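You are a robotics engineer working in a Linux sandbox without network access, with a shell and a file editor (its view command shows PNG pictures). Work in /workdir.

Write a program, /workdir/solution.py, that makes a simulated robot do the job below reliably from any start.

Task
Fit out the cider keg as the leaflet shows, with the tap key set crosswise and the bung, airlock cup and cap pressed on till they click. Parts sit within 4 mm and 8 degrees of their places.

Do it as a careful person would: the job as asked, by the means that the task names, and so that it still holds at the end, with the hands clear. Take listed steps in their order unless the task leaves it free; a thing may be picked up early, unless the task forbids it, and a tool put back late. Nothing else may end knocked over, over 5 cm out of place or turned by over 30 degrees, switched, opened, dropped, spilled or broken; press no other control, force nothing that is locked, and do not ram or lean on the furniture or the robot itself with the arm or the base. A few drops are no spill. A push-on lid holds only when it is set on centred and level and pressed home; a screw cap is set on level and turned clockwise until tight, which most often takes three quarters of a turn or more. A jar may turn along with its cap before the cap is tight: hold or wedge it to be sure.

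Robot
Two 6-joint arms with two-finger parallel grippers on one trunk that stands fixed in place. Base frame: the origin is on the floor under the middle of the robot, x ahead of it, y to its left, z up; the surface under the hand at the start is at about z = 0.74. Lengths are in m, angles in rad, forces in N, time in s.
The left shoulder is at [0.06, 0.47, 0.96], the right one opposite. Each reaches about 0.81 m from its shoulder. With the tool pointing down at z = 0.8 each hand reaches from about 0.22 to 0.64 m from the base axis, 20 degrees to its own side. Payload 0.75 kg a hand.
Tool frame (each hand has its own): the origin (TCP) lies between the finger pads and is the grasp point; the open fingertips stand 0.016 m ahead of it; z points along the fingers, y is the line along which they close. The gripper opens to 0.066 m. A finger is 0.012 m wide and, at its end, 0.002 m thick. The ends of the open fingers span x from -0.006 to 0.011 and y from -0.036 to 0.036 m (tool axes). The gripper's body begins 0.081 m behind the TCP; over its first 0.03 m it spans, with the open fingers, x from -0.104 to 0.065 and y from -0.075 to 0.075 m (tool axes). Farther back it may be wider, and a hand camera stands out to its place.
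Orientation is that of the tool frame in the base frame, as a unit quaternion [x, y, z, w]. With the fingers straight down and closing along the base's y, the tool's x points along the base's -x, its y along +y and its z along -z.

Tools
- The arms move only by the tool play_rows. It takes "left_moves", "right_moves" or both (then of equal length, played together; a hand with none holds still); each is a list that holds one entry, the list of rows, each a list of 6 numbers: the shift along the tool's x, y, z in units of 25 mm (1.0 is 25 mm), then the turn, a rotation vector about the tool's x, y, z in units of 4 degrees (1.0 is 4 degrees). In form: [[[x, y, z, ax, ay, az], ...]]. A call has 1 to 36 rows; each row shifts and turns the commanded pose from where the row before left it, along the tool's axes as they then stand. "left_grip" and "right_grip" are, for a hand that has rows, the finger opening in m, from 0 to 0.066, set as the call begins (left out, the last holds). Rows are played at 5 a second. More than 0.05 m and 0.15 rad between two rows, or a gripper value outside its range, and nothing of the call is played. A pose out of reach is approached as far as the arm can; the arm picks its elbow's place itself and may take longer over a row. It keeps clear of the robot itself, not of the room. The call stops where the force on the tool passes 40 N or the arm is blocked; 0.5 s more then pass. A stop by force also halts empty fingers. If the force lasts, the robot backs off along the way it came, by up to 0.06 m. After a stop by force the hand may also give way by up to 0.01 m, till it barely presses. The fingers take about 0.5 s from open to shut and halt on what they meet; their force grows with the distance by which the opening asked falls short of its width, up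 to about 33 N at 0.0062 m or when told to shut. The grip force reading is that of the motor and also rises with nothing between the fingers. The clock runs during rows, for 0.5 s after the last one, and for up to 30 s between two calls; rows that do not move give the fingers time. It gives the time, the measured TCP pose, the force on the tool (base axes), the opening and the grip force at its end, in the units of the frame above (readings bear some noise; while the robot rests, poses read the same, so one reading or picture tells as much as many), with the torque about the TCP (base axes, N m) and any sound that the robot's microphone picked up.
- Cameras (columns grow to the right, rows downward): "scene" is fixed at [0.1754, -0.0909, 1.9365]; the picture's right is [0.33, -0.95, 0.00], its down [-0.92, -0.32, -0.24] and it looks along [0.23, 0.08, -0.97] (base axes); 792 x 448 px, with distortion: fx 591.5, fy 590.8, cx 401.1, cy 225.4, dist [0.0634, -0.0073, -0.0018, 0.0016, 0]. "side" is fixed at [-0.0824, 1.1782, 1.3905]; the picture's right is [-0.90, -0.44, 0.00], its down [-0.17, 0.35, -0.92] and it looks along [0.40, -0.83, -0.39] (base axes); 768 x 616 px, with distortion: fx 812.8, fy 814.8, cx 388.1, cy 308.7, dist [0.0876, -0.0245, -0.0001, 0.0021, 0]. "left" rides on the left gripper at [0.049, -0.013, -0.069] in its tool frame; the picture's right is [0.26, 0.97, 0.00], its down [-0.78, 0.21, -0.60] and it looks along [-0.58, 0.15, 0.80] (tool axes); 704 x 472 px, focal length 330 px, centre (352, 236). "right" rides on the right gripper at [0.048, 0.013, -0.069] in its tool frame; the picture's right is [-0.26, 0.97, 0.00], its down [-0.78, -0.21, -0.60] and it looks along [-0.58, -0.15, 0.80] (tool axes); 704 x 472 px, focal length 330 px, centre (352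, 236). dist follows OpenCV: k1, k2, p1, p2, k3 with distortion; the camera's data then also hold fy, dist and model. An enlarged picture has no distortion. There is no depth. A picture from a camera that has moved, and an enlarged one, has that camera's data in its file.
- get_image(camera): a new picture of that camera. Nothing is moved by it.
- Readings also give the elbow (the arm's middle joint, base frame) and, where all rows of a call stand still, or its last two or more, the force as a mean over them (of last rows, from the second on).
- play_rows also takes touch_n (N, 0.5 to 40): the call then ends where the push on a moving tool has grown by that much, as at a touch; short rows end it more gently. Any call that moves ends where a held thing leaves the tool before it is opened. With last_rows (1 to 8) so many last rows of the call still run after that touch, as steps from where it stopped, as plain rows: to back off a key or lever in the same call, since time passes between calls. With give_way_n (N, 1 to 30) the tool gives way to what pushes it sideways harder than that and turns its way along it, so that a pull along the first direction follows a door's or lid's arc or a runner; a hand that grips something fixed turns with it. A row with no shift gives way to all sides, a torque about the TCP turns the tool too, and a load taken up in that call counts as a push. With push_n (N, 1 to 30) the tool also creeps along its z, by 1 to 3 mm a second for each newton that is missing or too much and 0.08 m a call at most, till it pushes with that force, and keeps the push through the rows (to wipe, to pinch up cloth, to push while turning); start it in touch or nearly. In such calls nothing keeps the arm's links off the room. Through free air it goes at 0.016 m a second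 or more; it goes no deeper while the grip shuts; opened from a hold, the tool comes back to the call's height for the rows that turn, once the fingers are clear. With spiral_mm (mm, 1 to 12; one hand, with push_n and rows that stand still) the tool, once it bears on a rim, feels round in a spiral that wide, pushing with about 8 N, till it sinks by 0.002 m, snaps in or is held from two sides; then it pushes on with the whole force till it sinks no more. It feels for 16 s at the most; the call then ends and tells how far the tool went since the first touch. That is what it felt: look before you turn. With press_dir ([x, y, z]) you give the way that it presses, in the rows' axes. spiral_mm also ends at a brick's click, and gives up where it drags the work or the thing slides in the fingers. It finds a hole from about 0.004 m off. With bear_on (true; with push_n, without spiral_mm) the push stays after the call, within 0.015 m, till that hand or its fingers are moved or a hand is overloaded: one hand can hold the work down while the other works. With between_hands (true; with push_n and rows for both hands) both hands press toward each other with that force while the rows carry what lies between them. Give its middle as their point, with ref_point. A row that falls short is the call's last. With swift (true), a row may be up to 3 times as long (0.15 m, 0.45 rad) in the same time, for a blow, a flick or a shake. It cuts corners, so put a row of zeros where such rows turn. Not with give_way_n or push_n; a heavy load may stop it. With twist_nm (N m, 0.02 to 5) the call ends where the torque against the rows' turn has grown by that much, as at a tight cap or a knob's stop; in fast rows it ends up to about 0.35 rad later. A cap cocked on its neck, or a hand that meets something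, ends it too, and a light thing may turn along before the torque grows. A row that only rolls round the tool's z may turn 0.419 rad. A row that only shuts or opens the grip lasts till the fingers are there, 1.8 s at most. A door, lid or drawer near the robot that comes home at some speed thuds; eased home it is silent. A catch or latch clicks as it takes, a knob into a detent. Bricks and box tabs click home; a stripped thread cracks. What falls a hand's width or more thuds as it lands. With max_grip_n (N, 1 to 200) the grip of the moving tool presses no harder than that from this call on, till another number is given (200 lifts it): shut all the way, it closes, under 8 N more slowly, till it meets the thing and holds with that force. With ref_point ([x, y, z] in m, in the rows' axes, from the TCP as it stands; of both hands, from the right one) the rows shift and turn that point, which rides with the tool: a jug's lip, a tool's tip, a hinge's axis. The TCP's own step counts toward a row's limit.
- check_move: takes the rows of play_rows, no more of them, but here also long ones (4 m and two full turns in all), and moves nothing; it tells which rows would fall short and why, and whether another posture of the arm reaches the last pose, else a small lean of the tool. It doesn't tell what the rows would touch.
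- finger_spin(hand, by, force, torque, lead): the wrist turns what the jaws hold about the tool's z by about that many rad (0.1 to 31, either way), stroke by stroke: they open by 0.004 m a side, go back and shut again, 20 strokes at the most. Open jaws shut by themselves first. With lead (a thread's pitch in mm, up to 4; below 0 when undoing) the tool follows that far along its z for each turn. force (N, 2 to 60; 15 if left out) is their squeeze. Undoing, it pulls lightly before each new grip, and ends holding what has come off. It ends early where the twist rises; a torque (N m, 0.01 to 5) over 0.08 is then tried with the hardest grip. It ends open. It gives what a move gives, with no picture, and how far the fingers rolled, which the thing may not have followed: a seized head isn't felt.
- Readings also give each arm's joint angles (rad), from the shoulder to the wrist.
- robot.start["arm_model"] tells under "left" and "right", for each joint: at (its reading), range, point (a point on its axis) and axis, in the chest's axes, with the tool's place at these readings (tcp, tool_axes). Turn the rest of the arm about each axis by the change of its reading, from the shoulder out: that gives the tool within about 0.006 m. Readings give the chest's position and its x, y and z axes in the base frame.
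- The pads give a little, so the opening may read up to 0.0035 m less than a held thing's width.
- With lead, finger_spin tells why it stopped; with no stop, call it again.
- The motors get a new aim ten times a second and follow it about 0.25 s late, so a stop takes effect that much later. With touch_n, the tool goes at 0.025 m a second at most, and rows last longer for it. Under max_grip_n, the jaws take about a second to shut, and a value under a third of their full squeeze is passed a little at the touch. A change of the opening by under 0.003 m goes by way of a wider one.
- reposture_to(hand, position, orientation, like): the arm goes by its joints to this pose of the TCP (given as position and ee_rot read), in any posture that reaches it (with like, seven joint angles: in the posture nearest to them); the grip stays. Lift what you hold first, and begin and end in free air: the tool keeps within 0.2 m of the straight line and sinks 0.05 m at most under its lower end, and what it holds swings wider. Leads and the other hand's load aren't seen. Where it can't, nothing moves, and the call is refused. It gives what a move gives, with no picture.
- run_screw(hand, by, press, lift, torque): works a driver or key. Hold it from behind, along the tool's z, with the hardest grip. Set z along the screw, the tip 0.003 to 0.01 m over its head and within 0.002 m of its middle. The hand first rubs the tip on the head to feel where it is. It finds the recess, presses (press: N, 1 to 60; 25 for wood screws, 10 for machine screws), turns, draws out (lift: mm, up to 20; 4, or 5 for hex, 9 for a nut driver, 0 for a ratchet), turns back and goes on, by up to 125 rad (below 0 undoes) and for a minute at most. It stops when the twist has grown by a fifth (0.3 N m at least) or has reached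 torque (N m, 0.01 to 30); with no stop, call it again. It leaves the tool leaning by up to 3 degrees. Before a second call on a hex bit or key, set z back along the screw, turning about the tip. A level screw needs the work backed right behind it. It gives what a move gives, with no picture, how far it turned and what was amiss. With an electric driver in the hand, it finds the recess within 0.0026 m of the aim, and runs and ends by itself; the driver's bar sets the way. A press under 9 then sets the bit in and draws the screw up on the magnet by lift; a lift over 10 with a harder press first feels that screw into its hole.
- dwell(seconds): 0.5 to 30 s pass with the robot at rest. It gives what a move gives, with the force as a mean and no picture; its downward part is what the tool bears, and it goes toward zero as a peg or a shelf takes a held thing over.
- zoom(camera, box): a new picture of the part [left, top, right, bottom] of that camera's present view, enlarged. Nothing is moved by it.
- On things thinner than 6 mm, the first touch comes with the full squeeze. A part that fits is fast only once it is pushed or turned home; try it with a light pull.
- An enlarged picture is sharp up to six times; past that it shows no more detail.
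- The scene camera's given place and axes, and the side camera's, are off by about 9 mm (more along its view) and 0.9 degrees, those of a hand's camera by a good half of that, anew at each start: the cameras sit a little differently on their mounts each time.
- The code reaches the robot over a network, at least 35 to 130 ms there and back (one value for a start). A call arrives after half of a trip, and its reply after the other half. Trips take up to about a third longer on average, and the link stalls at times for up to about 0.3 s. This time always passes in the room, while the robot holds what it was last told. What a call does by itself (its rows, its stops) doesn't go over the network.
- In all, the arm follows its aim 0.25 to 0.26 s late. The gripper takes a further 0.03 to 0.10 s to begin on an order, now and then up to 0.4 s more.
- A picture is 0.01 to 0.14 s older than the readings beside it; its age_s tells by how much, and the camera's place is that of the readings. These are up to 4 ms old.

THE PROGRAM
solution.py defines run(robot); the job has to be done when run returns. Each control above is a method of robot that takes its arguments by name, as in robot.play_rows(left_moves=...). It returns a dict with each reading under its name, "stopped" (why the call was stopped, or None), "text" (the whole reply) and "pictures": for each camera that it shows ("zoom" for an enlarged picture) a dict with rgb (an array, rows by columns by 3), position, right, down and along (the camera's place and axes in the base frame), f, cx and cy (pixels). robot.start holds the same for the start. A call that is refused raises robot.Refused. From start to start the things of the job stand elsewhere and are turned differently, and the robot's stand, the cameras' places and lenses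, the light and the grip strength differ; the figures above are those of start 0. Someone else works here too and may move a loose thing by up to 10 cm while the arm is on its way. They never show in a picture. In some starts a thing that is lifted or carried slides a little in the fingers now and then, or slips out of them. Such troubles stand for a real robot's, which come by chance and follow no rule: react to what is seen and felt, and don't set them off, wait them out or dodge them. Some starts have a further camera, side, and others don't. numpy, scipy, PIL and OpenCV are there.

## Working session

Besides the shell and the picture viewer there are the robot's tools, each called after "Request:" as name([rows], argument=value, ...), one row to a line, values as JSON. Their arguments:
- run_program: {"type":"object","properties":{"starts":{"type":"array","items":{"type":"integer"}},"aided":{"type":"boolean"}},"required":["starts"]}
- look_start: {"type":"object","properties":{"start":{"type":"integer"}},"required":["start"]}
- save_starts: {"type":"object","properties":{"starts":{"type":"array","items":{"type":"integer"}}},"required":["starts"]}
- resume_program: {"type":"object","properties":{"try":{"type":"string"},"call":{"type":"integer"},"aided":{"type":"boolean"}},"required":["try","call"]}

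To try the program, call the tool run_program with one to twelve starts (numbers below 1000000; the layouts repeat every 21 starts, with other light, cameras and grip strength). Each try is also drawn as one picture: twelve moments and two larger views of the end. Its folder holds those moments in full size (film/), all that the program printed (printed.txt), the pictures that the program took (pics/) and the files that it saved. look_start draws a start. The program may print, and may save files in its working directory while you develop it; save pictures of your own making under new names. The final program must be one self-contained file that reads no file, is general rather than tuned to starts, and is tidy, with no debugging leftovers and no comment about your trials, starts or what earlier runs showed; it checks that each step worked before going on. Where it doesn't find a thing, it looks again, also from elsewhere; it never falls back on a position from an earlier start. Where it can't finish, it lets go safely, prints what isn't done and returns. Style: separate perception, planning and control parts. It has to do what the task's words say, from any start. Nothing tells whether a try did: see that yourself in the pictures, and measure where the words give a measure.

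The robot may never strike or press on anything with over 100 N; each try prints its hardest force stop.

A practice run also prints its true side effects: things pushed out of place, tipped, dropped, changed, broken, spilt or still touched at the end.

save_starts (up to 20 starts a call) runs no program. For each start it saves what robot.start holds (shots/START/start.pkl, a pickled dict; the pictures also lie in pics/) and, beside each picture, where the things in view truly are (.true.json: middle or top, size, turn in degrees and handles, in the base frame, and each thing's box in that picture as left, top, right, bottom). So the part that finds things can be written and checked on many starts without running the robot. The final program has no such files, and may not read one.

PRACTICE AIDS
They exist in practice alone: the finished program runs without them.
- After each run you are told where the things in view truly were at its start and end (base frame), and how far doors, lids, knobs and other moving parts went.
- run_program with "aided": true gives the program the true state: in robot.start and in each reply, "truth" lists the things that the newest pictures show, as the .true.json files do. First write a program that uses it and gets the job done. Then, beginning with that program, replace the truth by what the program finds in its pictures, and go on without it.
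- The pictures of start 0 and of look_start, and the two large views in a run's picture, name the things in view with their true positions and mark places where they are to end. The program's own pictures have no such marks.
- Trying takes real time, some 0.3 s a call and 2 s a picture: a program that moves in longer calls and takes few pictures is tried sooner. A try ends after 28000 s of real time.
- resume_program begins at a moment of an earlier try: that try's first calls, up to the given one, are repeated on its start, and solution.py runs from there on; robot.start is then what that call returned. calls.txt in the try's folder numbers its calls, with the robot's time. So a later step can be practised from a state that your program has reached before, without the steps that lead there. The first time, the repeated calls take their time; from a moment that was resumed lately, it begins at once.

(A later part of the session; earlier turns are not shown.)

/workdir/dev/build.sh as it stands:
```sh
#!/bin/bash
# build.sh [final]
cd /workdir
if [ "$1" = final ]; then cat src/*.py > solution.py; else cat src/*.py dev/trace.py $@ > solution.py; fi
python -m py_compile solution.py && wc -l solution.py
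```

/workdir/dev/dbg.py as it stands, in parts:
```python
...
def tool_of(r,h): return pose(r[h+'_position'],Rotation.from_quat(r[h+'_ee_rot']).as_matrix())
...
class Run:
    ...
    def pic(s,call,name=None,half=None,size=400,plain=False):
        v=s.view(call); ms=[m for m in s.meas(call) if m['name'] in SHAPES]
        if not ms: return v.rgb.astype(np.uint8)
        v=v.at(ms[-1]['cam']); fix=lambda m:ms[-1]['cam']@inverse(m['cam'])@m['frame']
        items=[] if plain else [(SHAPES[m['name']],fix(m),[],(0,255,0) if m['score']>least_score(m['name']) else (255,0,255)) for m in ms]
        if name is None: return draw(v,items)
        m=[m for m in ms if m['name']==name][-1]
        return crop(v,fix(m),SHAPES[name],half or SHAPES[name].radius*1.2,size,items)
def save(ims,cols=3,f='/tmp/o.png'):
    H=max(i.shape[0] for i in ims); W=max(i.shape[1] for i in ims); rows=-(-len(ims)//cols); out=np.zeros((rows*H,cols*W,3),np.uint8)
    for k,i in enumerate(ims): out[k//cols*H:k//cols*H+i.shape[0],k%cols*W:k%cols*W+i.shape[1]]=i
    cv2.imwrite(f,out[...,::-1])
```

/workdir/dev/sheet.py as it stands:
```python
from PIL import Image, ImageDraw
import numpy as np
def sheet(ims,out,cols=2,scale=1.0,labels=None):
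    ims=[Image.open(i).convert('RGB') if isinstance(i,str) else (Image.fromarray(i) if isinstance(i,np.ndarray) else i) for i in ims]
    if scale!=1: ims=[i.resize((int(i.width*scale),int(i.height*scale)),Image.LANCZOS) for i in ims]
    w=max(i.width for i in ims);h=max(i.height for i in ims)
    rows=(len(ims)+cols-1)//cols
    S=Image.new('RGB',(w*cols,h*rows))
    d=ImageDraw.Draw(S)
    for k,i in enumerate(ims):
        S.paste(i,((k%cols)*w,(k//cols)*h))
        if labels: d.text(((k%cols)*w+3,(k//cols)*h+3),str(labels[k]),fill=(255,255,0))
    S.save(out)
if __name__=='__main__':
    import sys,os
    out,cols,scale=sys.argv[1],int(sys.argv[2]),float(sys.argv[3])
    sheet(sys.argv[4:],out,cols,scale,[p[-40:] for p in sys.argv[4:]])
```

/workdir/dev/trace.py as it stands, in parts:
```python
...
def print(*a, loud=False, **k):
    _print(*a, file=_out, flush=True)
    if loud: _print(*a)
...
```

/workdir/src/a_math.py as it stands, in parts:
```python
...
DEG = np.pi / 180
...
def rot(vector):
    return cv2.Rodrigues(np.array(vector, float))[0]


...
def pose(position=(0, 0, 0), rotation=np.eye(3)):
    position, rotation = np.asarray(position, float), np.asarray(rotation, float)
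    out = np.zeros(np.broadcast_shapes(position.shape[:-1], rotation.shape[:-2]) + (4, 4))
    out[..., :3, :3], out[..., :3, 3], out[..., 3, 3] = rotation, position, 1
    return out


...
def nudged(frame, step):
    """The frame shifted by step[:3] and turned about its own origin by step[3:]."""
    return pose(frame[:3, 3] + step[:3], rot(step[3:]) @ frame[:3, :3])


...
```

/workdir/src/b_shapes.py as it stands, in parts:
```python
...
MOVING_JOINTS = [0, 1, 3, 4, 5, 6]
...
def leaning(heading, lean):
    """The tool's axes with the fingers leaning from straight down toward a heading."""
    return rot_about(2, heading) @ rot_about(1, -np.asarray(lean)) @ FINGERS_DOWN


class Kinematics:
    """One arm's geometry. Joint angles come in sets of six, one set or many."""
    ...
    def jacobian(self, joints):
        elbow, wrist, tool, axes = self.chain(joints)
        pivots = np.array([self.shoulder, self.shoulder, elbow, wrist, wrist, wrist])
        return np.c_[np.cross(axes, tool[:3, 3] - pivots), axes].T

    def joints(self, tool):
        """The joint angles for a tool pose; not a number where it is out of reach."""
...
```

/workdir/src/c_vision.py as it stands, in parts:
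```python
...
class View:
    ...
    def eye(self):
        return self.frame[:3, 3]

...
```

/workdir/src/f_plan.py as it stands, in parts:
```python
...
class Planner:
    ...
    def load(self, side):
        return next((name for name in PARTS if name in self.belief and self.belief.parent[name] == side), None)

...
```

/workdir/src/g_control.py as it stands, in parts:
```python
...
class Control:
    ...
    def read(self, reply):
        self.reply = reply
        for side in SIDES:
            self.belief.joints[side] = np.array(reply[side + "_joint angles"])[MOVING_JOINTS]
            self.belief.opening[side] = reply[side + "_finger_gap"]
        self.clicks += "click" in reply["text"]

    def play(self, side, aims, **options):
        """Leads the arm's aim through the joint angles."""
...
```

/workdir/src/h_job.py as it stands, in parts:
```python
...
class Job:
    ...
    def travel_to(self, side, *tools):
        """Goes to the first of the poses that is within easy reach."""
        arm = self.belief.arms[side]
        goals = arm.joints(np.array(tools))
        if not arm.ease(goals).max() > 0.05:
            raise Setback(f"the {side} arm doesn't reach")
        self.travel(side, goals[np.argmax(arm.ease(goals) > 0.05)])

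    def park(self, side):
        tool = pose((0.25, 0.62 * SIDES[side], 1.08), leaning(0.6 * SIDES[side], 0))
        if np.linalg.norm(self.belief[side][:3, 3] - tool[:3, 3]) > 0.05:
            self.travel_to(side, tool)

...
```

```bash
cd /workdir; sed -n '/FIT key/,/Traceback/p' runs/013_start0/log.txt | cut -c1-140
```

```text
#37 t=60 FIT key
#37 t=60 PICK key
#37 t=60 GRASP key L x0 z40 w44 p15 o66 c1.2
   #38 grip l 66 -> 65.9 F0
   #39 move l 433mm short[1.6 -1.8 7.2][0.2 -1.4 -0.0] F[-10.1 3.6 0.5]
   #40 see l/key 0.85 n58 d[-0.7 -1.9 -0.9][-0.2 -0.2 0.3] sd[2.6 2.1 1.2]
   #41 move l 47mm short[-0.8 0.3 -1.0][-0.3 0.1 -0.0] F[-6.9 2.1 1.7]
   #42 see l/key 0.81 n58 d[-0.1 -0.0 -0.1][-0.0 -0.2 0.1] sd[0.7 0.7 0.7]
   #43 move l 26mm short[-0.8 0.7 0.9][0.1 0.1 0.0] F[-9.1 2.5 2.5]
   #44 move l 1mm short[0.1 -1.3 0.8][-0.2 -0.1 0.1] F[11.5 -3.1 -3.2]
   #45 move l 2mm short[0.1 1.7 -0.8][0.2 0.3 0.0] F[12.3 -2.9 -2.7]
   #46 move l 2mm short[0.7 -1.7 -0.0][-0.1 -0.2 -0.2] F[-10.3 2.3 1.4]
   #47 grip l 0 -> 42.8 F33
   #48 move l 69mm short[0.8 -0.2 2.8][-0.0 -0.1 0.0] F[-1.0 0.4 -5.6]
   #49 see l/key 0.81 n63 d[1.1 1.4 0.1][-0.8 -2.4 0.2] sd[0.9 1.2 0.8]
#49 t=76 INSERT key L x0 z40 w44 p15 o66 c1.2
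   #51 move l 350mm short[-2.1 -1.0 -0.4][-0.5 0.6 0.0] F[-4.9 9.8 -0.3]
   #52 see l/keg 0.20 n84 d[-2.4 -3.5 -2.7][-0.1 0.6 0.1] sd[2.0 2.0 1.3]
   #52 see l/key 0.80 n61 d[0.8 0.6 -1.5][1.2 -2.0 0.1] sd[1.5 0.7 1.6]
      key in seat: [-1.1 5.1 68.2] tilt [0.7 -3.1]
   #53 move l 32mm short[0.4 2.2 -0.8][0.1 0.0 -0.3] F[0.5 -2.2 2.8]
   #54 move l 2mm short[-0.1 -0.1 2.5][-0.1 -0.2 0.0] F[6.4 -11.8 -1.6]
   #55 see l/keg 0.09 n31 d[-0.4 -0.2 -0.2][0.0 0.1 -0.0] sd[1.9 2.0 1.2]
   #55 see l/key 0.78 n63 d[0.2 0.1 -0.1][0.3 -0.3 -0.0] sd[0.5 0.4 0.7]
      key in seat: [-0.4 0.8 34.4] tilt [0.3 -0.3]
   #56 move l 6mm short[-0.3 -0.0 -2.9][0.2 0.2 0.1] F[0.9 -1.8 3.1]
   #57 move l 3mm short[-0.3 0.6 -0.5][0.3 0.1 -0.1] F[-3.5 6.6 1.1]
   #58 move l 1mm short[-0.0 0.6 0.0][0.1 -0.1 0.1] F[-3.1 5.0 0.3]
   #59 see l/keg 0.06 n21 d[1.0 -0.3 0.8][0.0 0.1 0.0] sd[1.9 2.0 1.2]
   #59 see l/key 0.78 n63 d[0.1 0.1 -0.1][0.2 -0.1 -0.0] sd[0.4 0.3 0.5]
      key in seat: [0.3 0.2 28.5] tilt [-0.0 -0.1]
   #60 move l 12mm short[-0.6 -1.6 -0.9][-0.4 0.2 0.1] F[0.7 -2.9 2.7]
   #61 see l/keg 0.12 n16 d[-0.4 1.4 -0.1][-0.0 -0.0 -0.1] sd[1.9 1.9 1.2]
   #61 see l/key 0.79 n62 d[0.1 0.0 -0.0][0.1 -0.1 -0.0] sd[0.3 0.3 0.4]
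      key in seat: [-2.4 2.1 16.6] tilt [0.4 -0.5]
   #62 move l 17mm short[3.0 0.0 1.0][-0.4 -0.5 -0.2] F[-1.3 0.1 3.5]
   #63 push l [-0.0 -0.0 -4.0] moved[-4.2 4.0 -12.4][1.3 1.3 0.2] F[-0.3 2.6 1.6] lead[0.0 13.4 5.2 3.1 -1.7 2.0]
   #64 push l relax moved[-0.7 1.6 0.0][0.5 0.2 0.2] F[-1.3 2.8 -1.0] lead[0.0 0.0 0.0 0.0 -9.0 -2.0]
   #65 see l/keg 0.10 n11 d[1.4 -0.2 0.4][0.0 0.0 0.0] sd[1.9 1.9 1.2]
   #65 see l/key 0.86 n45 d[-0.1 0.2 -0.5][-0.1 0.6 0.2] sd[1.4 0.6 1.5]
      key in seat: [-10.0 -5.6 -13.4] tilt [2.7 1.6]
   #66 grip l 66 -> 65.9 F0
   #67 move l 55mm short[0.9 -0.7 2.6][-0.6 -0.1 -0.1] F[-0.5 0.3 -5.4]
   #68 see l/keg 0.19 n37 d[-1.6 -1.1 -0.0][-0.2 0.1 0.1] sd[2.0 2.0 1.3]
   #68 see l/key 0.20 n66 d[-9.2 1.3 -7.5][-0.3 -1.3 2.0] sd[1.9 2.0 3.1]
      key in seat: [0.0 0.0 0.0] tilt [-0.0 0.0]
#68 t=103 FIT thermometer
#68 t=103 PICK thermometer
#68 t=103 GRASP thermometer L x0 z25 w6 p155 o28 c8.4
   #69 grip l 28 -> 28.1 F0
   #70 move l 344mm short[-1.7 2.0 -0.9][0.9 0.1 -0.0] F[1.7 0.4 2.0]
   #71 see l/thermometer 0.81 n59 d[-0.7 -0.5 0.9][-0.1 -0.0 -3.4] sd[1.1 2.5 4.2]
   #72 move l 52mm short[-1.5 -0.2 0.1][0.0 0.1 0.3] F[2.5 0.1 3.5]
   #73 see l/thermometer 0.87 n35 d[-0.2 0.1 -0.3][-0.1 -0.0 1.1] sd[0.7 0.7 2.0]
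   #74 move l 25mm short[1.1 -0.7 0.9][-0.2 0.1 0.2] F[1.4 -0.3 3.8]
   #75 move l 2mm short[1.9 0.2 0.7][0.0 -0.3 -0.4] F[-6.6 0.8 1.6]
   #76 move l 2mm short[-0.7 -0.0 -0.2][0.1 -0.1 0.2] F[-3.0 2.0 -4.0]
   #77 grip l 0 -> 4.7 F33
   #78 move l 45mm short[-1.4 -0.0 -0.8][-0.0 0.1 0.1] F[0.1 0.8 -5.6]
   #79 see l/thermometer 0.00 n0 d[0.0 0.0 0.0][0.0 0.0 0.0] sd[0.8 1.2 1.0]
#79 t=120 PASS_OVER thermometer L x0 z25 w6 p155 o28 c8.4
   #80 move l 561mm short[0.8 1.5 5.9][-0.9 -0.0 -0.4] F[-6.9 13.3 -8.5]
   #81 push l relax moved[0.2 -0.4 0.4][-0.1 -0.1 -0.0] F[5.2 -8.8 5.8] lead[0.0 0.0 0.0 0.0 3.0 0.0]
#81 t=127 GRASP thermometer R x0 z70 w40 p60 o62 c1.3
   #82 grip r 62 -> 61.9 F0
   #83 move r 511mm short[-3.8 2.3 6.2][0.1 -0.9 0.3] F[-10.5 -5.1 -3.6]
   #84 see r/thermometer 0.76 n68 d[3.0 1.0 16.0][1.7 0.3 -1.4] sd[15.3 9.8 17.4]
   #85 move r 49mm short[-1.3 -0.7 -0.4][0.3 -0.1 -0.0] F[1.5 -0.6 2.6]
   #86 see r/thermometer 0.73 n66 d[0.4 -1.6 0.3][-0.0 0.6 0.5] sd[1.2 1.2 1.5]
   #87 move r 24mm short[0.5 -0.4 3.3][0.0 -0.2 -0.1] F[-5.0 -3.0 -0.4]
   #88 move r 3mm short[0.2 -0.3 -1.5][-0.2 -0.0 -0.2] F[-5.5 -2.0 -3.5]
   #89 move r 2mm short[-1.4 0.2 1.6][0.3 0.2 0.2] F[12.7 5.7 2.6]
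   #90 move r 2mm short[0.3 -0.4 -2.0][-0.5 -0.0 0.1] F[10.1 4.6 1.9]
   #91 grip r 0 -> 38.2 F33
   #92 grip l 15 -> 14.8 F0
   #93 move l 55mm short[-1.8 -1.1 1.9][0.1 -0.1 -0.1] F[7.4 -11.1 5.8]
   #94 see r/thermometer 0.76 n60 d[-0.4 -0.1 -1.0][-0.2 -0.5 1.4] sd[1.1 1.0 1.2]
#94 t=145 INSERT thermometer R x0 z70 w40 p60 o62 c1.3
   #95 move l 655mm short[-2.1 0.8 -1.5][0.8 0.9 0.7] F[5.8 4.3 3.7]
   #96 move r 238mm short[-1.3 -0.4 3.9][0.7 -0.0 0.2] F[-8.7 -9.5 -2.0]
   #97 see r/keg 0.00 n0 d[0.0 0.0 0.0][0.0 0.0 0.0] sd[10.2 3.7 3.7]
   #97 see r/thermometer 0.61 n72 d[-0.1 2.3 -4.5][2.6 -1.0 0.1] sd[0.8 1.5 1.5]
      thermometer in seat: [-1.1 -1.9 96.3] tilt [1.6 1.4]
   #98 move r 24mm short[-0.1 1.1 1.9][0.3 -0.1 -0.3] F[-0.4 -0.4 2.1]
   #99 move r 2mm short[1.3 -2.5 0.1][-0.2 0.1 0.1] F[-5.1 -5.8 -0.3]
   #100 move r 3mm short[0.4 0.4 7.4][0.5 -0.8 0.1] F[14.6 16.8 0.3]
   #101 move r 7mm short[-0.9 0.1 -7.0][-0.7 1.0 -0.0] F[-1.9 -3.2 -5.3]
#101  tool(seat.depth + above), 1.5 * MM if above > 5 * MM else 0.6 * MM)
    ~~~~~~~~~~~~~~^^^^^^^^^^^^^^^^^^^^^^^^^^^^^^^^^^^^^^^^^^^^^^^^^^^^^^^^^^^^^^^^^^^^^^^^^^
  File "solution.py", line 1394, in settle
    raise Setback(f"the {side} hand is held up")
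<run_path>.Setback: the right hand is held up

Traceback (most recent call last):
```

```bash
cd /workdir; cat > /tmp/b.py <<'EOF'
exec(open('/workdir/dev/dbg.py').read())
np.set_printoptions(precision=1,suppress=True,linewidth=200,formatter={'float':lambda x:'%6.1f'%x})
R=Run('013_start0')
for m in R.T['moves']:
    d=m['path'][-1]-m['q0']
    if np.abs(d).max()<0.2 and m['free']: print('%3d'%m['call'],m['side'][0],'lead0',(m['aim0']-m['q0'])*1e3,'want',d*1e3,'over',(m['q']-m['path'][-1])*np.sign(d)*1e3)
print(R.T['calls'][45][2]['text'])
print(R.T['calls'][45][2].keys())
EOF
python /tmp/b.py; cat runs/013_start0/pics/$(ls runs/013_start0/pics | grep left.json | tail -1)
```

```text
 41 l lead0 [   0.4   19.7   -5.5    4.7   -5.5   -6.0] want [  11.0   99.7    6.5  -10.0 -130.4   14.7] over [   2.4    1.0   -5.6    8.3   -4.9    7.3]
 43 l lead0 [   1.3   18.4   -3.9   -4.6   -3.1    0.9] want [  -2.3   57.7   -2.3    8.2  -57.7   -7.8] over [  -0.5    3.8    2.8    1.2    2.4    0.2]
 44 l lead0 [  -3.0   18.0   -6.5    4.0   -4.0   -3.0] want [  -0.5   -3.8    2.8   -1.2    2.4    0.2] over [   1.5   -1.8   -0.8    3.8    2.6   -1.2]
 45 l lead0 [  -3.0  -18.0    6.5   -4.0    4.0    0.6] want [   1.5   -1.8    0.8    3.8   -2.6    1.2] over [   2.5    3.2    4.2    3.2    7.4   -0.2]
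 46 l lead0 [   3.0  -18.0    6.5    4.0   -4.0    3.0] want [  -2.5    3.2   -4.2   -3.2    7.4    0.2] over [   2.5   -1.2   -1.2    1.8    4.6    1.8]
 48 l lead0 [  -3.0   16.0   -2.5   -2.0   -1.0    5.0] want [  -0.0 -105.2  -79.2   -5.5  184.3    8.1] over [  -0.0   -2.2   -6.2   -0.5   -6.3   -1.1]
 53 l lead0 [  -1.4   18.8   -7.1   -2.3    3.4    3.0] want [ -18.1   34.5   49.0   53.1  -93.3  -20.4] over [  -2.8    3.3   -8.6    0.6   -3.7   -6.4]
 54 l lead0 [  -3.0   18.0    6.5    4.0   -4.0   -3.0] want [  -2.8   -3.3    8.6   -0.6   -3.7   -6.4] over [   1.2   -5.3   -0.6   -2.6    1.3    2.6]
 56 l lead0 [  -2.1  -15.7    5.8   -3.0   -4.0   -2.0] want [  -0.8    6.7   11.4    3.7  -21.9    2.7] over [   0.3   -6.4    0.8   -0.8   -0.9   -1.6]
 57 l lead0 [  -3.0   18.0    6.5    4.0   -4.0    3.0] want [   0.3    6.4   -0.8    0.8   -0.9    1.6] over [  -0.3   -1.4   -0.8    0.2    4.1    2.4]
 58 l lead0 [   1.6   18.0   -6.5    4.0   -4.0    3.0] want [   0.3    1.4   -0.8   -0.2    4.1   -2.4] over [  -0.3    0.6    1.2   -2.2   -1.1    2.6]
 67 l lead0 [   0.0    0.0    0.0    1.0   -4.0   -2.0] want [  16.6  -80.0  -60.6   10.9  141.2   -8.5] over [   2.4   -7.0    2.4   -2.9    6.8   -3.5]
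 72 l lead0 [  -4.9   15.8    5.0    2.9    6.8   -3.3] want [  21.8   52.6  128.6  -29.9 -177.2  -20.4] over [  -0.6    2.2   -4.2    2.2   -0.0    3.9]
 74 l lead0 [   2.7   16.6    5.5   -5.4   -1.7   -4.5] want [  -5.7   36.3   54.3    7.9  -89.6   10.0] over [  -1.4   -0.7    5.7   -4.3    6.1    2.4]
 75 l lead0 [  -3.0   18.0    6.5    4.0   -4.0    3.0] want [  -1.4    0.7   -5.7    4.3    6.1   -2.4] over [   0.6    1.3   -3.7    4.7   -0.1   -2.4]
 76 l lead0 [  -3.0   18.0   -6.5    4.0    4.0   -3.0] want [   0.6   -1.3   -3.7   -4.7    0.1   -2.4] over [  -0.6   -1.3    3.3    0.3    2.9    4.6]
 78 l lead0 [   1.0   -3.3   -6.5   -2.0    4.0   -1.0] want [   0.0 -122.9  -21.4   -0.0  144.4    0.1] over [   0.0    0.1    4.6    2.0    2.6   -0.1]
 85 r lead0 [   2.4   17.1   -6.3    4.3   -2.7    2.5] want [ 103.3    2.1   36.2   26.4 -136.7    5.0] over [   1.1    7.0  -14.9   -7.2   -5.0   10.4]
 87 r lead0 [   3.8   17.1    6.8    4.4   -3.1    3.1] want [  42.9   24.8    5.3   10.5  -41.3   -5.4] over [   0.9    1.3    9.0    2.8    2.8    6.5]
 88 r lead0 [   3.0   18.0    6.5    4.0   -4.0   -3.0] want [  -0.9   -1.3   -9.0   -2.8    2.8    6.5] over [   0.1   -1.3    5.0   -2.8    4.2    0.5]
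 89 r lead0 [  -3.0   -2.6   -6.5   -4.0    4.0    3.0] want [   0.1   -1.3    5.0   -2.8   -4.2   -0.5] over [  -0.1   -1.3    0.0    6.2    4.8   -0.5]
 90 r lead0 [  -1.5  -18.0    6.5   -4.0   -4.0   -3.0] want [   0.1   -1.3   -0.0    6.2    4.8   -0.5] over [  -0.1    2.7   -2.0    7.8   -2.8    1.5]
 93 l lead0 [   0.0    2.0   -5.0   -5.0    5.0    0.0] want [  10.3 -142.2   94.2   -5.9   48.7    6.0] over [  -5.3    2.8   10.8   -4.9   -8.7   -2.0]
 98 r lead0 [   0.5   19.5   -8.8   -0.4   -2.4   -5.3] want [  -0.1   27.5    6.4   -5.6    3.8   -1.9] over [   2.4   -1.0    5.2   -6.2    3.7    9.3]
 99 r lead0 [  -0.7   18.0    3.5   -4.0    4.0   -2.5] want [   2.4    1.0   -5.2   -6.2   -3.7    9.3] over [   4.6    6.0    8.8    4.8    3.3    7.7]
100 r lead0 [   3.0   18.0   -6.5   -4.0   -4.0    3.0] want [  -4.6   -6.0    8.8    4.8    3.3   -7.7] over [   0.4   -4.0    9.2    2.2    1.7   -2.7]
101 r lead0 [  -3.0  -18.0    6.5    4.0    4.0   -3.0] want [   0.4   -4.0   -9.2   -2.2   -1.7   -2.7] over [  -0.4   14.0  -14.2   -4.2   19.3   13.3]
time: 72.1
left_position: [0.546, 0.3331, 0.8354]
left_ee_rot: [0.213, 0.968, -0.012, 0.129]
left_contact_force: [-10.3, 2.3, 1.4]
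left_moment: [-0.02, -0.16, 0.01]
left_finger_gap: 0.0659
left_grasp_force: 0.1
left_joint angles: [0.271, 0.522, 0.0, 1.62, 0.014, 0.742, -0.173]
left_elbow: [0.254, 0.4159, 1.191]
right_position: [0.2471, -0.6204, 1.0809]
right_ee_rot: [0.294, 0.956, 0.005, 0.004]
right_contact_force: [3.2, -2.4, 1.0]
right_moment: [-0.03, -0.09, 0.02]
right_finger_gap: 0.0659
right_grasp_force: 0.0
right_joint angles: [-0.688, -0.393, 0.0, 1.894, 0.012, 1.639, -0.091]
right_elbow: [0.014, -0.432, 1.26]
left joints allow a turn about the tool's z of: [2.793, -3.142]
chest position: [-0.0, 0.0003, 0.9599]
chest axes: [[1.0, 0.0, 0.0], [0.0, 1.0, 0.0], [0.0, 0.0, 1.0]]
dict_keys(['stopped', 'text', 'time', 'left_position', 'left_ee_rot', 'left_contact_force', 'left_moment', 'left_finger_gap', 'left_grasp_force', 'left_joint angles', 'left_elbow', 'right_position', 'right_ee_rot', 'right_contact_force', 'right_moment', 'right_finger_gap', 'right_grasp_force', 'right_joint angles', 'right_elbow', "left joints allow a turn about the tool's z of", 'chest position', 'chest axes', 'pictures'])
{"position": [0.2564, 0.0352, 0.9407], "right": [-0.5388, 0.8423, 0.0162], "down": [0.5873, 0.3618, 0.724], "along": [0.604, 0.3997, -0.6896], "f": 330.3, "cx": 352.0, "cy": 236.0, "age_s": 0.045}
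```

```bash
cd /workdir; cat >> dev/dbg.py <<'EOF'
START0=pickle.load(open('/workdir/shots/0/start.pkl','rb'))
def joint_log(R,side):
    """per play_rows call: integrated command (up to the unknown start), joints, torques"""
    A=Kinematics(side,START0); C=None; out=[]
    for i,(k,a,r) in enumerate(R.T['calls']):
        if k not in('play_rows','dwell'): continue
        rows=a.get(side+'_moves',[[]])[0]
        if C is None: C=np.eye(4)
        Cs=[]
        for w in rows: w=np.array(w); C=C@pose(w[:3]*0.025,rot(w[3:]*4*DEG)); Cs.append(C)
        q=np.array(r[side+'_joint angles'])[MOVING_JOINTS]
        out.append(dict(call=i+1,C=C,Cs=Cs,q=q,t=r['time'],tau=A.jacobian(q).T@np.r_[r[side+'_contact_force'],r[side+'_moment']],n=len(rows),stopped=r['stopped']))
    return A,out
EOF
cat > /tmp/b.py <<'EOF'
exec(open('/workdir/dev/dbg.py').read())
from scipy.optimize import least_squares
np.set_printoptions(precision=1,suppress=True,linewidth=200,formatter={'float':lambda x:'%6.1f'%x})
import matplotlib; matplotlib.use('Agg')
EOF
python -c "import matplotlib" 2>&1 | tail -1
cat > /tmp/b.py <<'EOF'
exec(open('/workdir/dev/dbg.py').read())
from scipy.optimize import least_squares
np.set_printoptions(precision=1,suppress=True,linewidth=200,formatter={'float':lambda x:'%6.1f'%x})
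for name,side in (('013_start0','left'),('012_start0','left'),('012_start0','right')):
    R=Run(name); A,L=joint_log(R,side); L=[l for l in L if l['n']]; T0=tool_of(START0,side)
    C=np.array([l['C'] for l in L]); q=np.array([l['q'] for l in L]); tau=np.array([l['tau'] for l in L])
    def res(x):
        e=A.joints(nudged(T0,x[:6]*1e-3)@C)-q
        return (e*1e3+tau*x[6:12]-x[12:18]).ravel()
    s=least_squares(res,np.zeros(18),loss='soft_l1'); x=s.x; r=res(x).reshape(-1,6)
    print(name,side,'D',x[:6],'K',1e3/x[6:12],'b',x[12:],'rms',r.std(0))
    e=(A.joints(nudged(T0,x[:6]*1e-3)@C)-q)*1e3
    if name=='013_start0':
        for i,l in enumerate(L):
            if 38<l['call']<62 or 69<l['call']<80: print('%3d'%l['call'],'dq',(q[i]-q[i-1]).clip(-.099,.099)*1e3,'e',e[i],'tau*10',-tau[i]*10)
EOF
python /tmp/b.py
```

```text
ModuleNotFoundError: No module named 'matplotlib'
013_start0 left D [   1.8    4.5    4.3  -12.9  -12.1   15.6] K [ 370.7  155.7  360.3 1329.9 91703.3   42.6] b [ -15.7  -16.4   -3.9    2.0   -1.6   -0.7] rms [   3.3   14.9    5.0    3.7    5.8    4.0]
 39 dq [  99.0   99.0  -99.0   38.0  -99.0  -75.0] e [  -8.3   -4.7  -15.3    1.7   -7.1    2.8] tau*10 [   3.1   -5.7  -34.2    2.2  -22.6    0.8]
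 41 dq [  16.0   99.0    0.0  -19.0  -99.0   25.0] e [ -10.9   -5.2   -8.0    1.3  -10.8    1.9] tau*10 [   0.2   -0.9  -21.5    0.8  -15.2    0.6]
 43 dq [   0.0   61.0   -5.0   10.0  -61.0   -6.0] e [ -17.2   -8.5   -8.8    8.6   -7.8   -4.2] tau*10 [  -0.5   -1.6  -28.3    0.2  -19.3    0.0]
 44 dq [  -2.0   -2.0    2.0   -5.0    5.0   -1.0] e [ -15.8  -46.4    5.3    4.3   -2.6    0.4] tau*10 [   0.9   -2.2   31.6   -0.4   20.3   -0.3]
 45 dq [   4.0   -5.0    5.0    7.0  -10.0    1.0] e [ -12.3  -43.2    1.0    9.0   -3.2    3.1] tau*10 [   2.6    0.0   34.6    1.1   20.9    0.6]
 46 dq [  -5.0    2.0   -3.0   -5.0   12.0    2.0] e [ -15.8   -5.9  -13.2    3.0    0.3    1.2] tau*10 [  -2.8   -4.5  -31.6   -0.5  -18.1   -0.0]
 47 dq [   0.0    2.0   -4.0   -2.0    5.0   -2.0] e [ -15.8   -7.9   -9.2    5.0   -4.7    3.2] tau*10 [  -3.4   -2.0  -17.8   -1.6  -11.4   -0.4]
 48 dq [   0.0  -99.0  -73.0   -5.0   99.0    7.0] e [ -16.8  -45.3  -16.8    1.7    5.2    2.9] tau*10 [   0.6  -26.6  -19.3   -0.5   -2.6   -0.2]
 50 dq [  99.0  -68.0  -52.0  -99.0   99.0   99.0] e [ -17.2   -4.9  -26.9   -1.6   13.0    3.0] tau*10 [   8.8  -13.5  -37.1   -1.6  -20.4    0.0]
 51 dq [ -91.0   99.0  -76.0  -28.0   26.0   19.0] e [ -16.3   -5.5  -19.5   -2.0    6.0    4.9] tau*10 [   6.6   -7.1  -32.7   -2.3  -22.1   -0.3]
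 53 dq [ -17.0   37.0   41.0   52.0  -89.0  -14.0] e [ -18.9   -9.0    2.0    5.9   -5.7   -7.7] tau*10 [  -3.5   13.2   12.6    0.7    2.4    0.1]
 54 dq [  -4.0    2.0    8.0    2.0   -5.0   -9.0] e [ -17.8  -50.3    2.8   -4.5   -4.6   -5.2] tau*10 [  -4.7    1.7   36.0    0.9   24.8   -0.2]
 56 dq [  -2.0   -2.0   13.0    2.0  -21.0    0.0] e [ -17.5   -7.9    1.8    4.2   -5.4    2.5] tau*10 [  -1.0   15.7   14.2    1.6    3.2    0.1]
 57 dq [   0.0    5.0    0.0    1.0   -5.0    4.0] e [ -12.9   -6.5  -11.8    3.9   -1.3    0.1] tau*10 [   2.6   -1.7  -21.1    0.0  -15.0    0.8]
 58 dq [   0.0    2.0   -2.0    2.0    3.0   -5.0] e [ -11.2   -7.1  -10.6   -2.1    7.8   -3.2] tau*10 [   0.6   -3.8  -18.0   -0.9  -11.7    0.1]
 60 dq [  -1.0   14.0   17.0   -9.0  -26.0    7.0] e [ -17.2   -5.6    2.2    0.5   -6.1    2.9] tau*10 [  -4.9   13.9   14.9    0.3    4.0    0.4]
 70 dq [ -99.0  -99.0   99.0   99.0   99.0  -99.0] e [ -18.7   -1.9    5.0    3.6    2.7   -7.0] tau*10 [   1.8    9.3   11.0    2.0    3.4    0.1]
 72 dq [  23.0   57.0   99.0  -31.0  -99.0  -24.0] e [ -12.1   -3.9    9.1   -2.4   -5.5   -2.8] tau*10 [   2.3   10.2   11.5    0.9   -0.8   -0.4]
 74 dq [  -4.0   37.0   61.0    5.0  -98.0   14.0] e [ -19.4   -3.1    3.4   10.0    0.4    0.6] tau*10 [  -0.9    9.7    7.5    1.0   -2.6    0.8]
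 75 dq [  -2.0    2.0   -2.0    9.0    6.0    0.0] e [ -18.9   -4.3  -13.4    5.2    8.5   -7.8] tau*10 [  -2.3   -4.5  -24.3   -0.6  -10.8    0.3]
 76 dq [   0.0    0.0   -7.0   -5.0    3.0   -7.0] e [ -12.4  -25.5  -10.2   -2.4    5.5   -3.3] tau*10 [   3.9  -12.9  -15.4    1.2   -0.2   -0.7]
 77 dq [   2.0    0.0    0.0   -2.0    0.0   -2.0] e [ -14.4  -25.5  -10.2   -0.4    5.5   -1.3] tau*10 [   0.6   -3.3   -7.3   -0.7   -1.9   -0.5]
 78 dq [   0.0  -99.0  -26.0   -2.0   99.0    0.0] e [ -14.5  -39.9   -5.7    0.7    2.7    0.4] tau*10 [   2.3  -11.6   -4.8    0.9    7.0   -0.2]
012_start0 left D [  -2.0   -1.4    4.1   -9.1   -8.2  -10.6] K [1209.4 1210.0  350.1 -2982.7 -1173.0   11.4] b [   9.1   -4.5   -4.4   -1.8    1.2    0.6] rms [   2.9   12.6    4.4    3.0    3.5    4.6]
012_start0 right D [  11.7  -16.2   32.6   46.6  -30.2  -34.1] K [-490.7  198.9  226.8   44.5  743.5   -4.7] b [ -31.9  -10.4  -15.0   -8.8   19.3    7.5] rms [  16.4   32.5   12.9   16.9   12.1   18.5]
```

```bash
cd /workdir; cat > dev/x2.py <<'EOF'
def _work(self):
    B, C = self.belief, self.control; side = 'left'
    self.park('right')
    self.travel_to(side, pose((0.42, 0.2, 1.06), leaning(-0.6, 0.5)))
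    log = []
    def go(d, rows, tag):
        a = C.aim[side]; C.play(side, [a + d * min((i + 1) / rows[0], 1) for i in range(rows[0] + rows[1])])
        log.append((tag, C.aim[side], B.joints[side], C.reply['time'], np.array(C.reply['left_position'])))
    v = np.array([1, 1, 1, 1, -1, 1]) * 1e-3
    for tag, rows, step in (('a', (1, 0), 3), ('b', (3, 3), 3), ('c', (3, 0), 12)):
        for sign in (1, -1):
            go(sign * v * np.array([10, 50, 20, 12, 12, 12]), (4, 0), tag + 'pre')
            for i in range(12 if step < 5 else 7): go(sign * v * step, rows, tag)
            for i in range(4): go(0 * v, (1, 0), tag + 'zero')
    _pk.dump(log, open('x.pkl', 'wb'))
Job.work = _work
EOF
dev/build.sh dev/x2.py
```

```text
1652 solution.py
```

Request:
run_program(starts=[0])

```text
start 0: the program ran to its end; ended at 116 s after 94 calls; force stops 0; side effects: none; picture: runs/014_start0/film.png
truly, at the start (base frame, m): oak keg middle [0.424, 0.105, 0.831], turned -160.0 degrees; tap key middle [0.545, 0.334, 0.811], turned -112.0 degrees; dial thermometer middle [0.291, 0.416, 0.778], turned -178.0 degrees; airlock bell middle [0.446, -0.281, 0.763], turned 42.0 degrees; bored bung middle [0.403, 0.336, 0.755], turned -109.0 degrees; airlock cup middle [0.323, -0.269, 0.779], turned -42.0 degrees; airlock cap middle [0.434, -0.351, 0.753], turned -129.0 degrees; low fitting block middle [0.54, -0.2, 0.754], turned -90.0 degrees; tall fitting block middle [0.557, 0.364, 0.776], turned -112.0 degrees
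truly, at the end (base frame, m): oak keg middle [0.424, 0.105, 0.831], turned -160.0 degrees; tap key middle [0.545, 0.334, 0.811], turned -112.0 degrees; dial thermometer middle [0.291, 0.416, 0.778], turned -178.0 degrees; airlock bell middle [0.446, -0.281, 0.763], turned 42.0 degrees; bored bung middle [0.403, 0.336, 0.755], turned -109.0 degrees; airlock cup middle [0.323, -0.269, 0.779], turned -42.0 degrees; airlock cap middle [0.434, -0.351, 0.753], turned -129.0 degrees; tall fitting block middle [0.557, 0.364, 0.776], turned -112.0 degrees
real 66 s cpu 0 s calls 94 pics 0
```

```bash
cd /workdir; cat > /tmp/b.py <<'EOF'
import pickle,numpy as np,glob
np.set_printoptions(linewidth=200,formatter={'float':lambda x:'%4.0f'%x})
L=pickle.load(open(sorted(glob.glob('/workdir/runs/*_start0/x.pkl'))[-1],'rb'))
rows=['%-5s %s'%(t,(a-q)*1e3) for t,a,q,_,p in L]
n=34
for i in range(n): print('   '.join(rows[j] if j<len(rows) else '' for j in (i,i+n,i+2*n)))
EOF
python /tmp/b.py
```

```text
apre  [   4   21    2   -3    3    4]   bpre  [  -1   18    7   -1   -2    2]   cpre  [   2   18    7   -3    1    4]
a     [   2   21    0    0   10    3]   b     [  -2   19    2    2    2    3]   c     [   0   23   -2   -0    7    2]
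a     [   1   17    1    0    4    3]   b     [   1   15    3   -7    4    6]   c     [   2   21    0   -3    3    2]
a     [   1   18    1    3    4    2]   b     [   4   18    1   -4    3    9]   c     [   0   21    0   -0    5   -0]
a     [   2   19    2   -5    3    3]   b     [   2   19    2   -1    3    7]   c     [   0   19    5   -0    4    3]
a     [   3   21    0   -2    7    6]   b     [   2   17    5   -9    2    5]   c     [   1   20    1    1    6    3]
a     [   6   17    1   -8    6    9]   b     [   5   18    1   -6    8    8]   c     [  -3   18    2    5    6   -5]
a     [   2   18   -5   -5   12    7]   b     [  -1   16    0   -3    8    2]   c     [   1   18    4   -4    3    0]
a     [   2   14    0   -2    3    5]   b     [   0   19    0   -0    9    3]   czero [   1   18    4   -4    3    0]
a     [   0   17    1    1    4    3]   b     [   1   17   -1   -5    7    3]   czero [   1   18    2   -4    4    0]
a     [   1   18    1    3    4    2]   b     [   1   20    1   -2    8    2]   czero [   1   18    2   -4    4    0]
a     [   2   18    2   -5    5    4]   b     [   2   21   -2    1   12    4]   czero [   1   18    2   -4    4    0]
a     [   0   21   -2   -2    9    5]   b     [   3   17    0   -5   11    5]   cpre  [  -6  -16  -10   -1    6   -8]
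azero [   0   21   -4   -2   11    5]   bzero [   3   17    0   -5   11    5]   c     [  -9  -14  -10   -2    4  -13]
azero [   0   21   -4   -2   11    5]   bzero [   2   17   -2   -3   11    5]   c     [  -4  -16  -10   -9    4   -1]
azero [   0   19   -4   -2   11    5]   bzero [   2   17   -2   -3    9    5]   c     [  -3  -14  -14   -5   12   -4]
azero [   0   19   -6   -2   11    5]   bzero [   2   17   -2   -3    9    5]   c     [  -5  -12  -15   -7   12   -5]
apre  [  -3  -15  -13   -7    7   -2]   bpre  [  -5  -15  -12   -3    9   -5]   c     [  -5  -10  -20   -3   15   -9]
a     [  -4  -15  -15   -8   10   -5]   b     [  -4  -11  -13   -3   10   -7]   c     [  -6  -11  -18   -6   10   -9]
a     [   0  -18   -9   -9    8    1]   b     [  -2  -13  -14   -6    9   -3]   c     [  -6  -11  -16   -4   10   -8]
a     [  -2  -19   -7   -4    5   -2]   b     [  -2  -12  -15   -7   12   -2]   czero [  -6  -11  -16   -4   10   -8]
a     [  -3  -13  -10   -3    8   -2]   b     [  -1  -13  -13  -10   12   -4]   czero [  -6  -11  -14   -3   10   -8]
a     [  -2  -16  -13   -6   10   -1]   b     [  -2  -15  -11   -3   10   -7]   czero [  -6  -11  -14   -3   10   -8]
a     [  -4  -12  -12   -6    7   -3]   b     [  -2  -14  -10   -6    6   -6]   czero [  -6   -9  -14   -3   10   -8]
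a     [  -5  -14  -12    0    5   -4]   b     [  -5   -8  -13   -3   10   -9]   
a     [  -3  -13  -13   -6    6    0]   b     [  -4  -11  -15    1   10   -5]   
a     [  -2  -13  -14   -9    8   -1]   b     [  -6  -13  -16   -2   11   -8]   
a     [  -3  -14  -10   -5    4   -1]   b     [  -2   -9  -14   -4   11   -4]   
a     [  -5  -13  -11   -8    7   -2]   b     [  -3  -12  -11   -7    7   -4]   
a     [  -1  -15  -14  -11   10    2]   b     [  -6  -13  -13   -1   10   -7]   
azero [  -1  -13  -13  -11   10    2]   bzero [  -6  -13  -13   -1   10   -7]   
azero [  -1  -13  -13  -11   10    2]   bzero [  -4  -13  -11   -1   10   -7]   
azero [  -1  -13  -13  -11   10    2]   bzero [  -4  -13  -11   -1    8   -7]   
azero [  -1  -13  -11  -11   10    2]   bzero [  -4  -11  -11   -1    8   -7]   
```

```bash
cd /workdir; cat > /tmp/b.py <<'EOF'
exec(open('/workdir/dev/dbg.py').read())
np.set_printoptions(linewidth=200,formatter={'float':lambda x:'%5.1f'%x})
L=pickle.load(open(sorted(glob.glob('/workdir/runs/*_start0/x.pkl'))[-1],'rb')); A=Kinematics('left',START0)
groups=[]
for t,a,q,_,p in L:
    if t.endswith('pre'): groups.append([])
    if not t.endswith('zero'): groups[-1].append((a,q))
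res=[];rq=[]
for g in groups:
    e=np.array([a-q for a,q in g]); e-=e.mean(0); rq+=list(e*1e3)
    res+=[A.jacobian(q)@x*1e3 for (a,q),x in zip(g,e)]
res=np.array(res); rq=np.array(rq)
print('cart sd',res.std(0),'joint sd',rq.std(0)); print(np.corrcoef(rq.T)); 
print('lag1',np.array([np.corrcoef(res[1:,i],res[:-1,i])[0,1] for i in range(6)]))
for i in range(13): print(res[i],res[13+i],res[26+i])
EOF
python /tmp/b.py
```

```text
cart sd [  0.5   0.5   0.8   2.4   2.5   1.4] joint sd [  1.6   1.9   2.3   2.9   2.8   2.3]
[[  1.0  -0.1   0.0  -0.6   0.2   0.8]
 [ -0.1   1.0  -0.5   0.2   0.3  -0.1]
 [  0.0  -0.5   1.0  -0.0  -0.8   0.0]
 [ -0.6   0.2  -0.0   1.0  -0.0  -0.6]
 [  0.2   0.3  -0.8  -0.0   1.0   0.0]
 [  0.8  -0.1   0.0  -0.6   0.0   1.0]]
lag1 [  0.2  -0.2   0.1   0.1  -0.1   0.1]
[ -0.2  -0.8  -1.6   1.9   0.5  -2.5] [  0.4  -0.1   0.7  -0.6  -2.0  -0.4] [  0.5   0.4  -1.5  -2.1  -1.1   0.1]
[ -0.6   0.1  -1.4   3.0   6.0  -0.8] [  0.7   0.4   1.2   1.8  -2.7  -2.3] [  0.9   0.1  -0.4  -4.8   1.0   2.6]
[  0.1   0.1   0.5  -2.6  -1.1   0.1] [ -1.3  -0.0   0.4   1.3  -1.0  -1.0] [  0.3   0.8   0.9   0.5  -4.6   1.0]
[ -0.1  -0.4   0.1  -3.9   1.3  -0.3] [ -1.2   0.0   0.4  -2.8  -0.2  -0.9] [ -0.2  -1.2   0.4  -2.8  -2.0   1.2]
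[  0.4   0.3  -0.7   2.5  -2.6  -1.7] [ -0.6  -0.1  -1.5   0.2   5.1   0.3] [ -0.1  -0.8  -0.4  -3.2   1.0   1.9]
[ -0.3  -0.3  -1.1   1.7   3.1   0.5] [ -0.5  -0.1   0.9  -0.4   0.4  -0.3] [  0.3   0.6  -0.6   3.6  -4.5  -1.3]
[ -0.8  -0.4   0.4   2.8  -2.9  -0.9] [  0.5   0.2  -1.1   1.6   1.4  -0.1] [ -1.0  -0.7  -0.0   2.2   0.5  -1.1]
[  0.4   0.3   1.7   1.8  -0.8   1.9] [  0.3  -0.4  -0.0  -5.2   1.8   0.8] [  0.5   0.9   1.3  -0.0  -1.6   0.0]
[  0.3  -0.2   2.3  -4.9  -5.6   0.6] [  0.5  -0.4  -0.1  -1.4  -0.1   1.6] [ -0.1   0.2  -0.2  -0.1   3.7   0.5]
[  0.3   0.3   0.5  -3.4  -0.4   1.4] [  0.4  -0.3   0.1   1.9  -1.5  -0.7] [  0.5   0.1   1.3   0.5  -3.3  -1.5]
[ -0.1  -0.3   0.1  -3.9   1.4  -0.1] [  0.1  -0.3  -0.7  -1.8   0.2   0.7] [ -0.2   0.1  -0.9   2.4   2.9  -1.8]
[  0.1   0.6  -0.4   2.7  -1.6  -0.9] [  0.8   1.0  -1.0   2.8   0.5   1.5] [ -0.7  -0.7  -0.6   0.8   6.8  -0.3]
[  0.7   0.6  -0.6   2.1   2.8   2.6] [ -0.0  -0.0   0.8   2.4  -1.9   0.8] [ -0.8   0.1   0.6   3.1   1.0  -1.8]
```

```bash
cd /workdir; cat > /tmp/b.py <<'EOF'
exec(open('/workdir/dev/dbg.py').read())
R=Run('013_start0')
save([R.pic(49,'key',size=400),R.pic(55,'key',size=400),R.pic(73,'thermometer',size=400),cv2.resize(R.pic(79),(400,268)),R.pic(84,'thermometer',size=400),R.pic(86,'thermometer',size=400),R.pic(94,'thermometer',size=400),R.pic(97,'thermometer',size=400)],4)
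EOF
python /tmp/b.py
```

```text
(no output)
```

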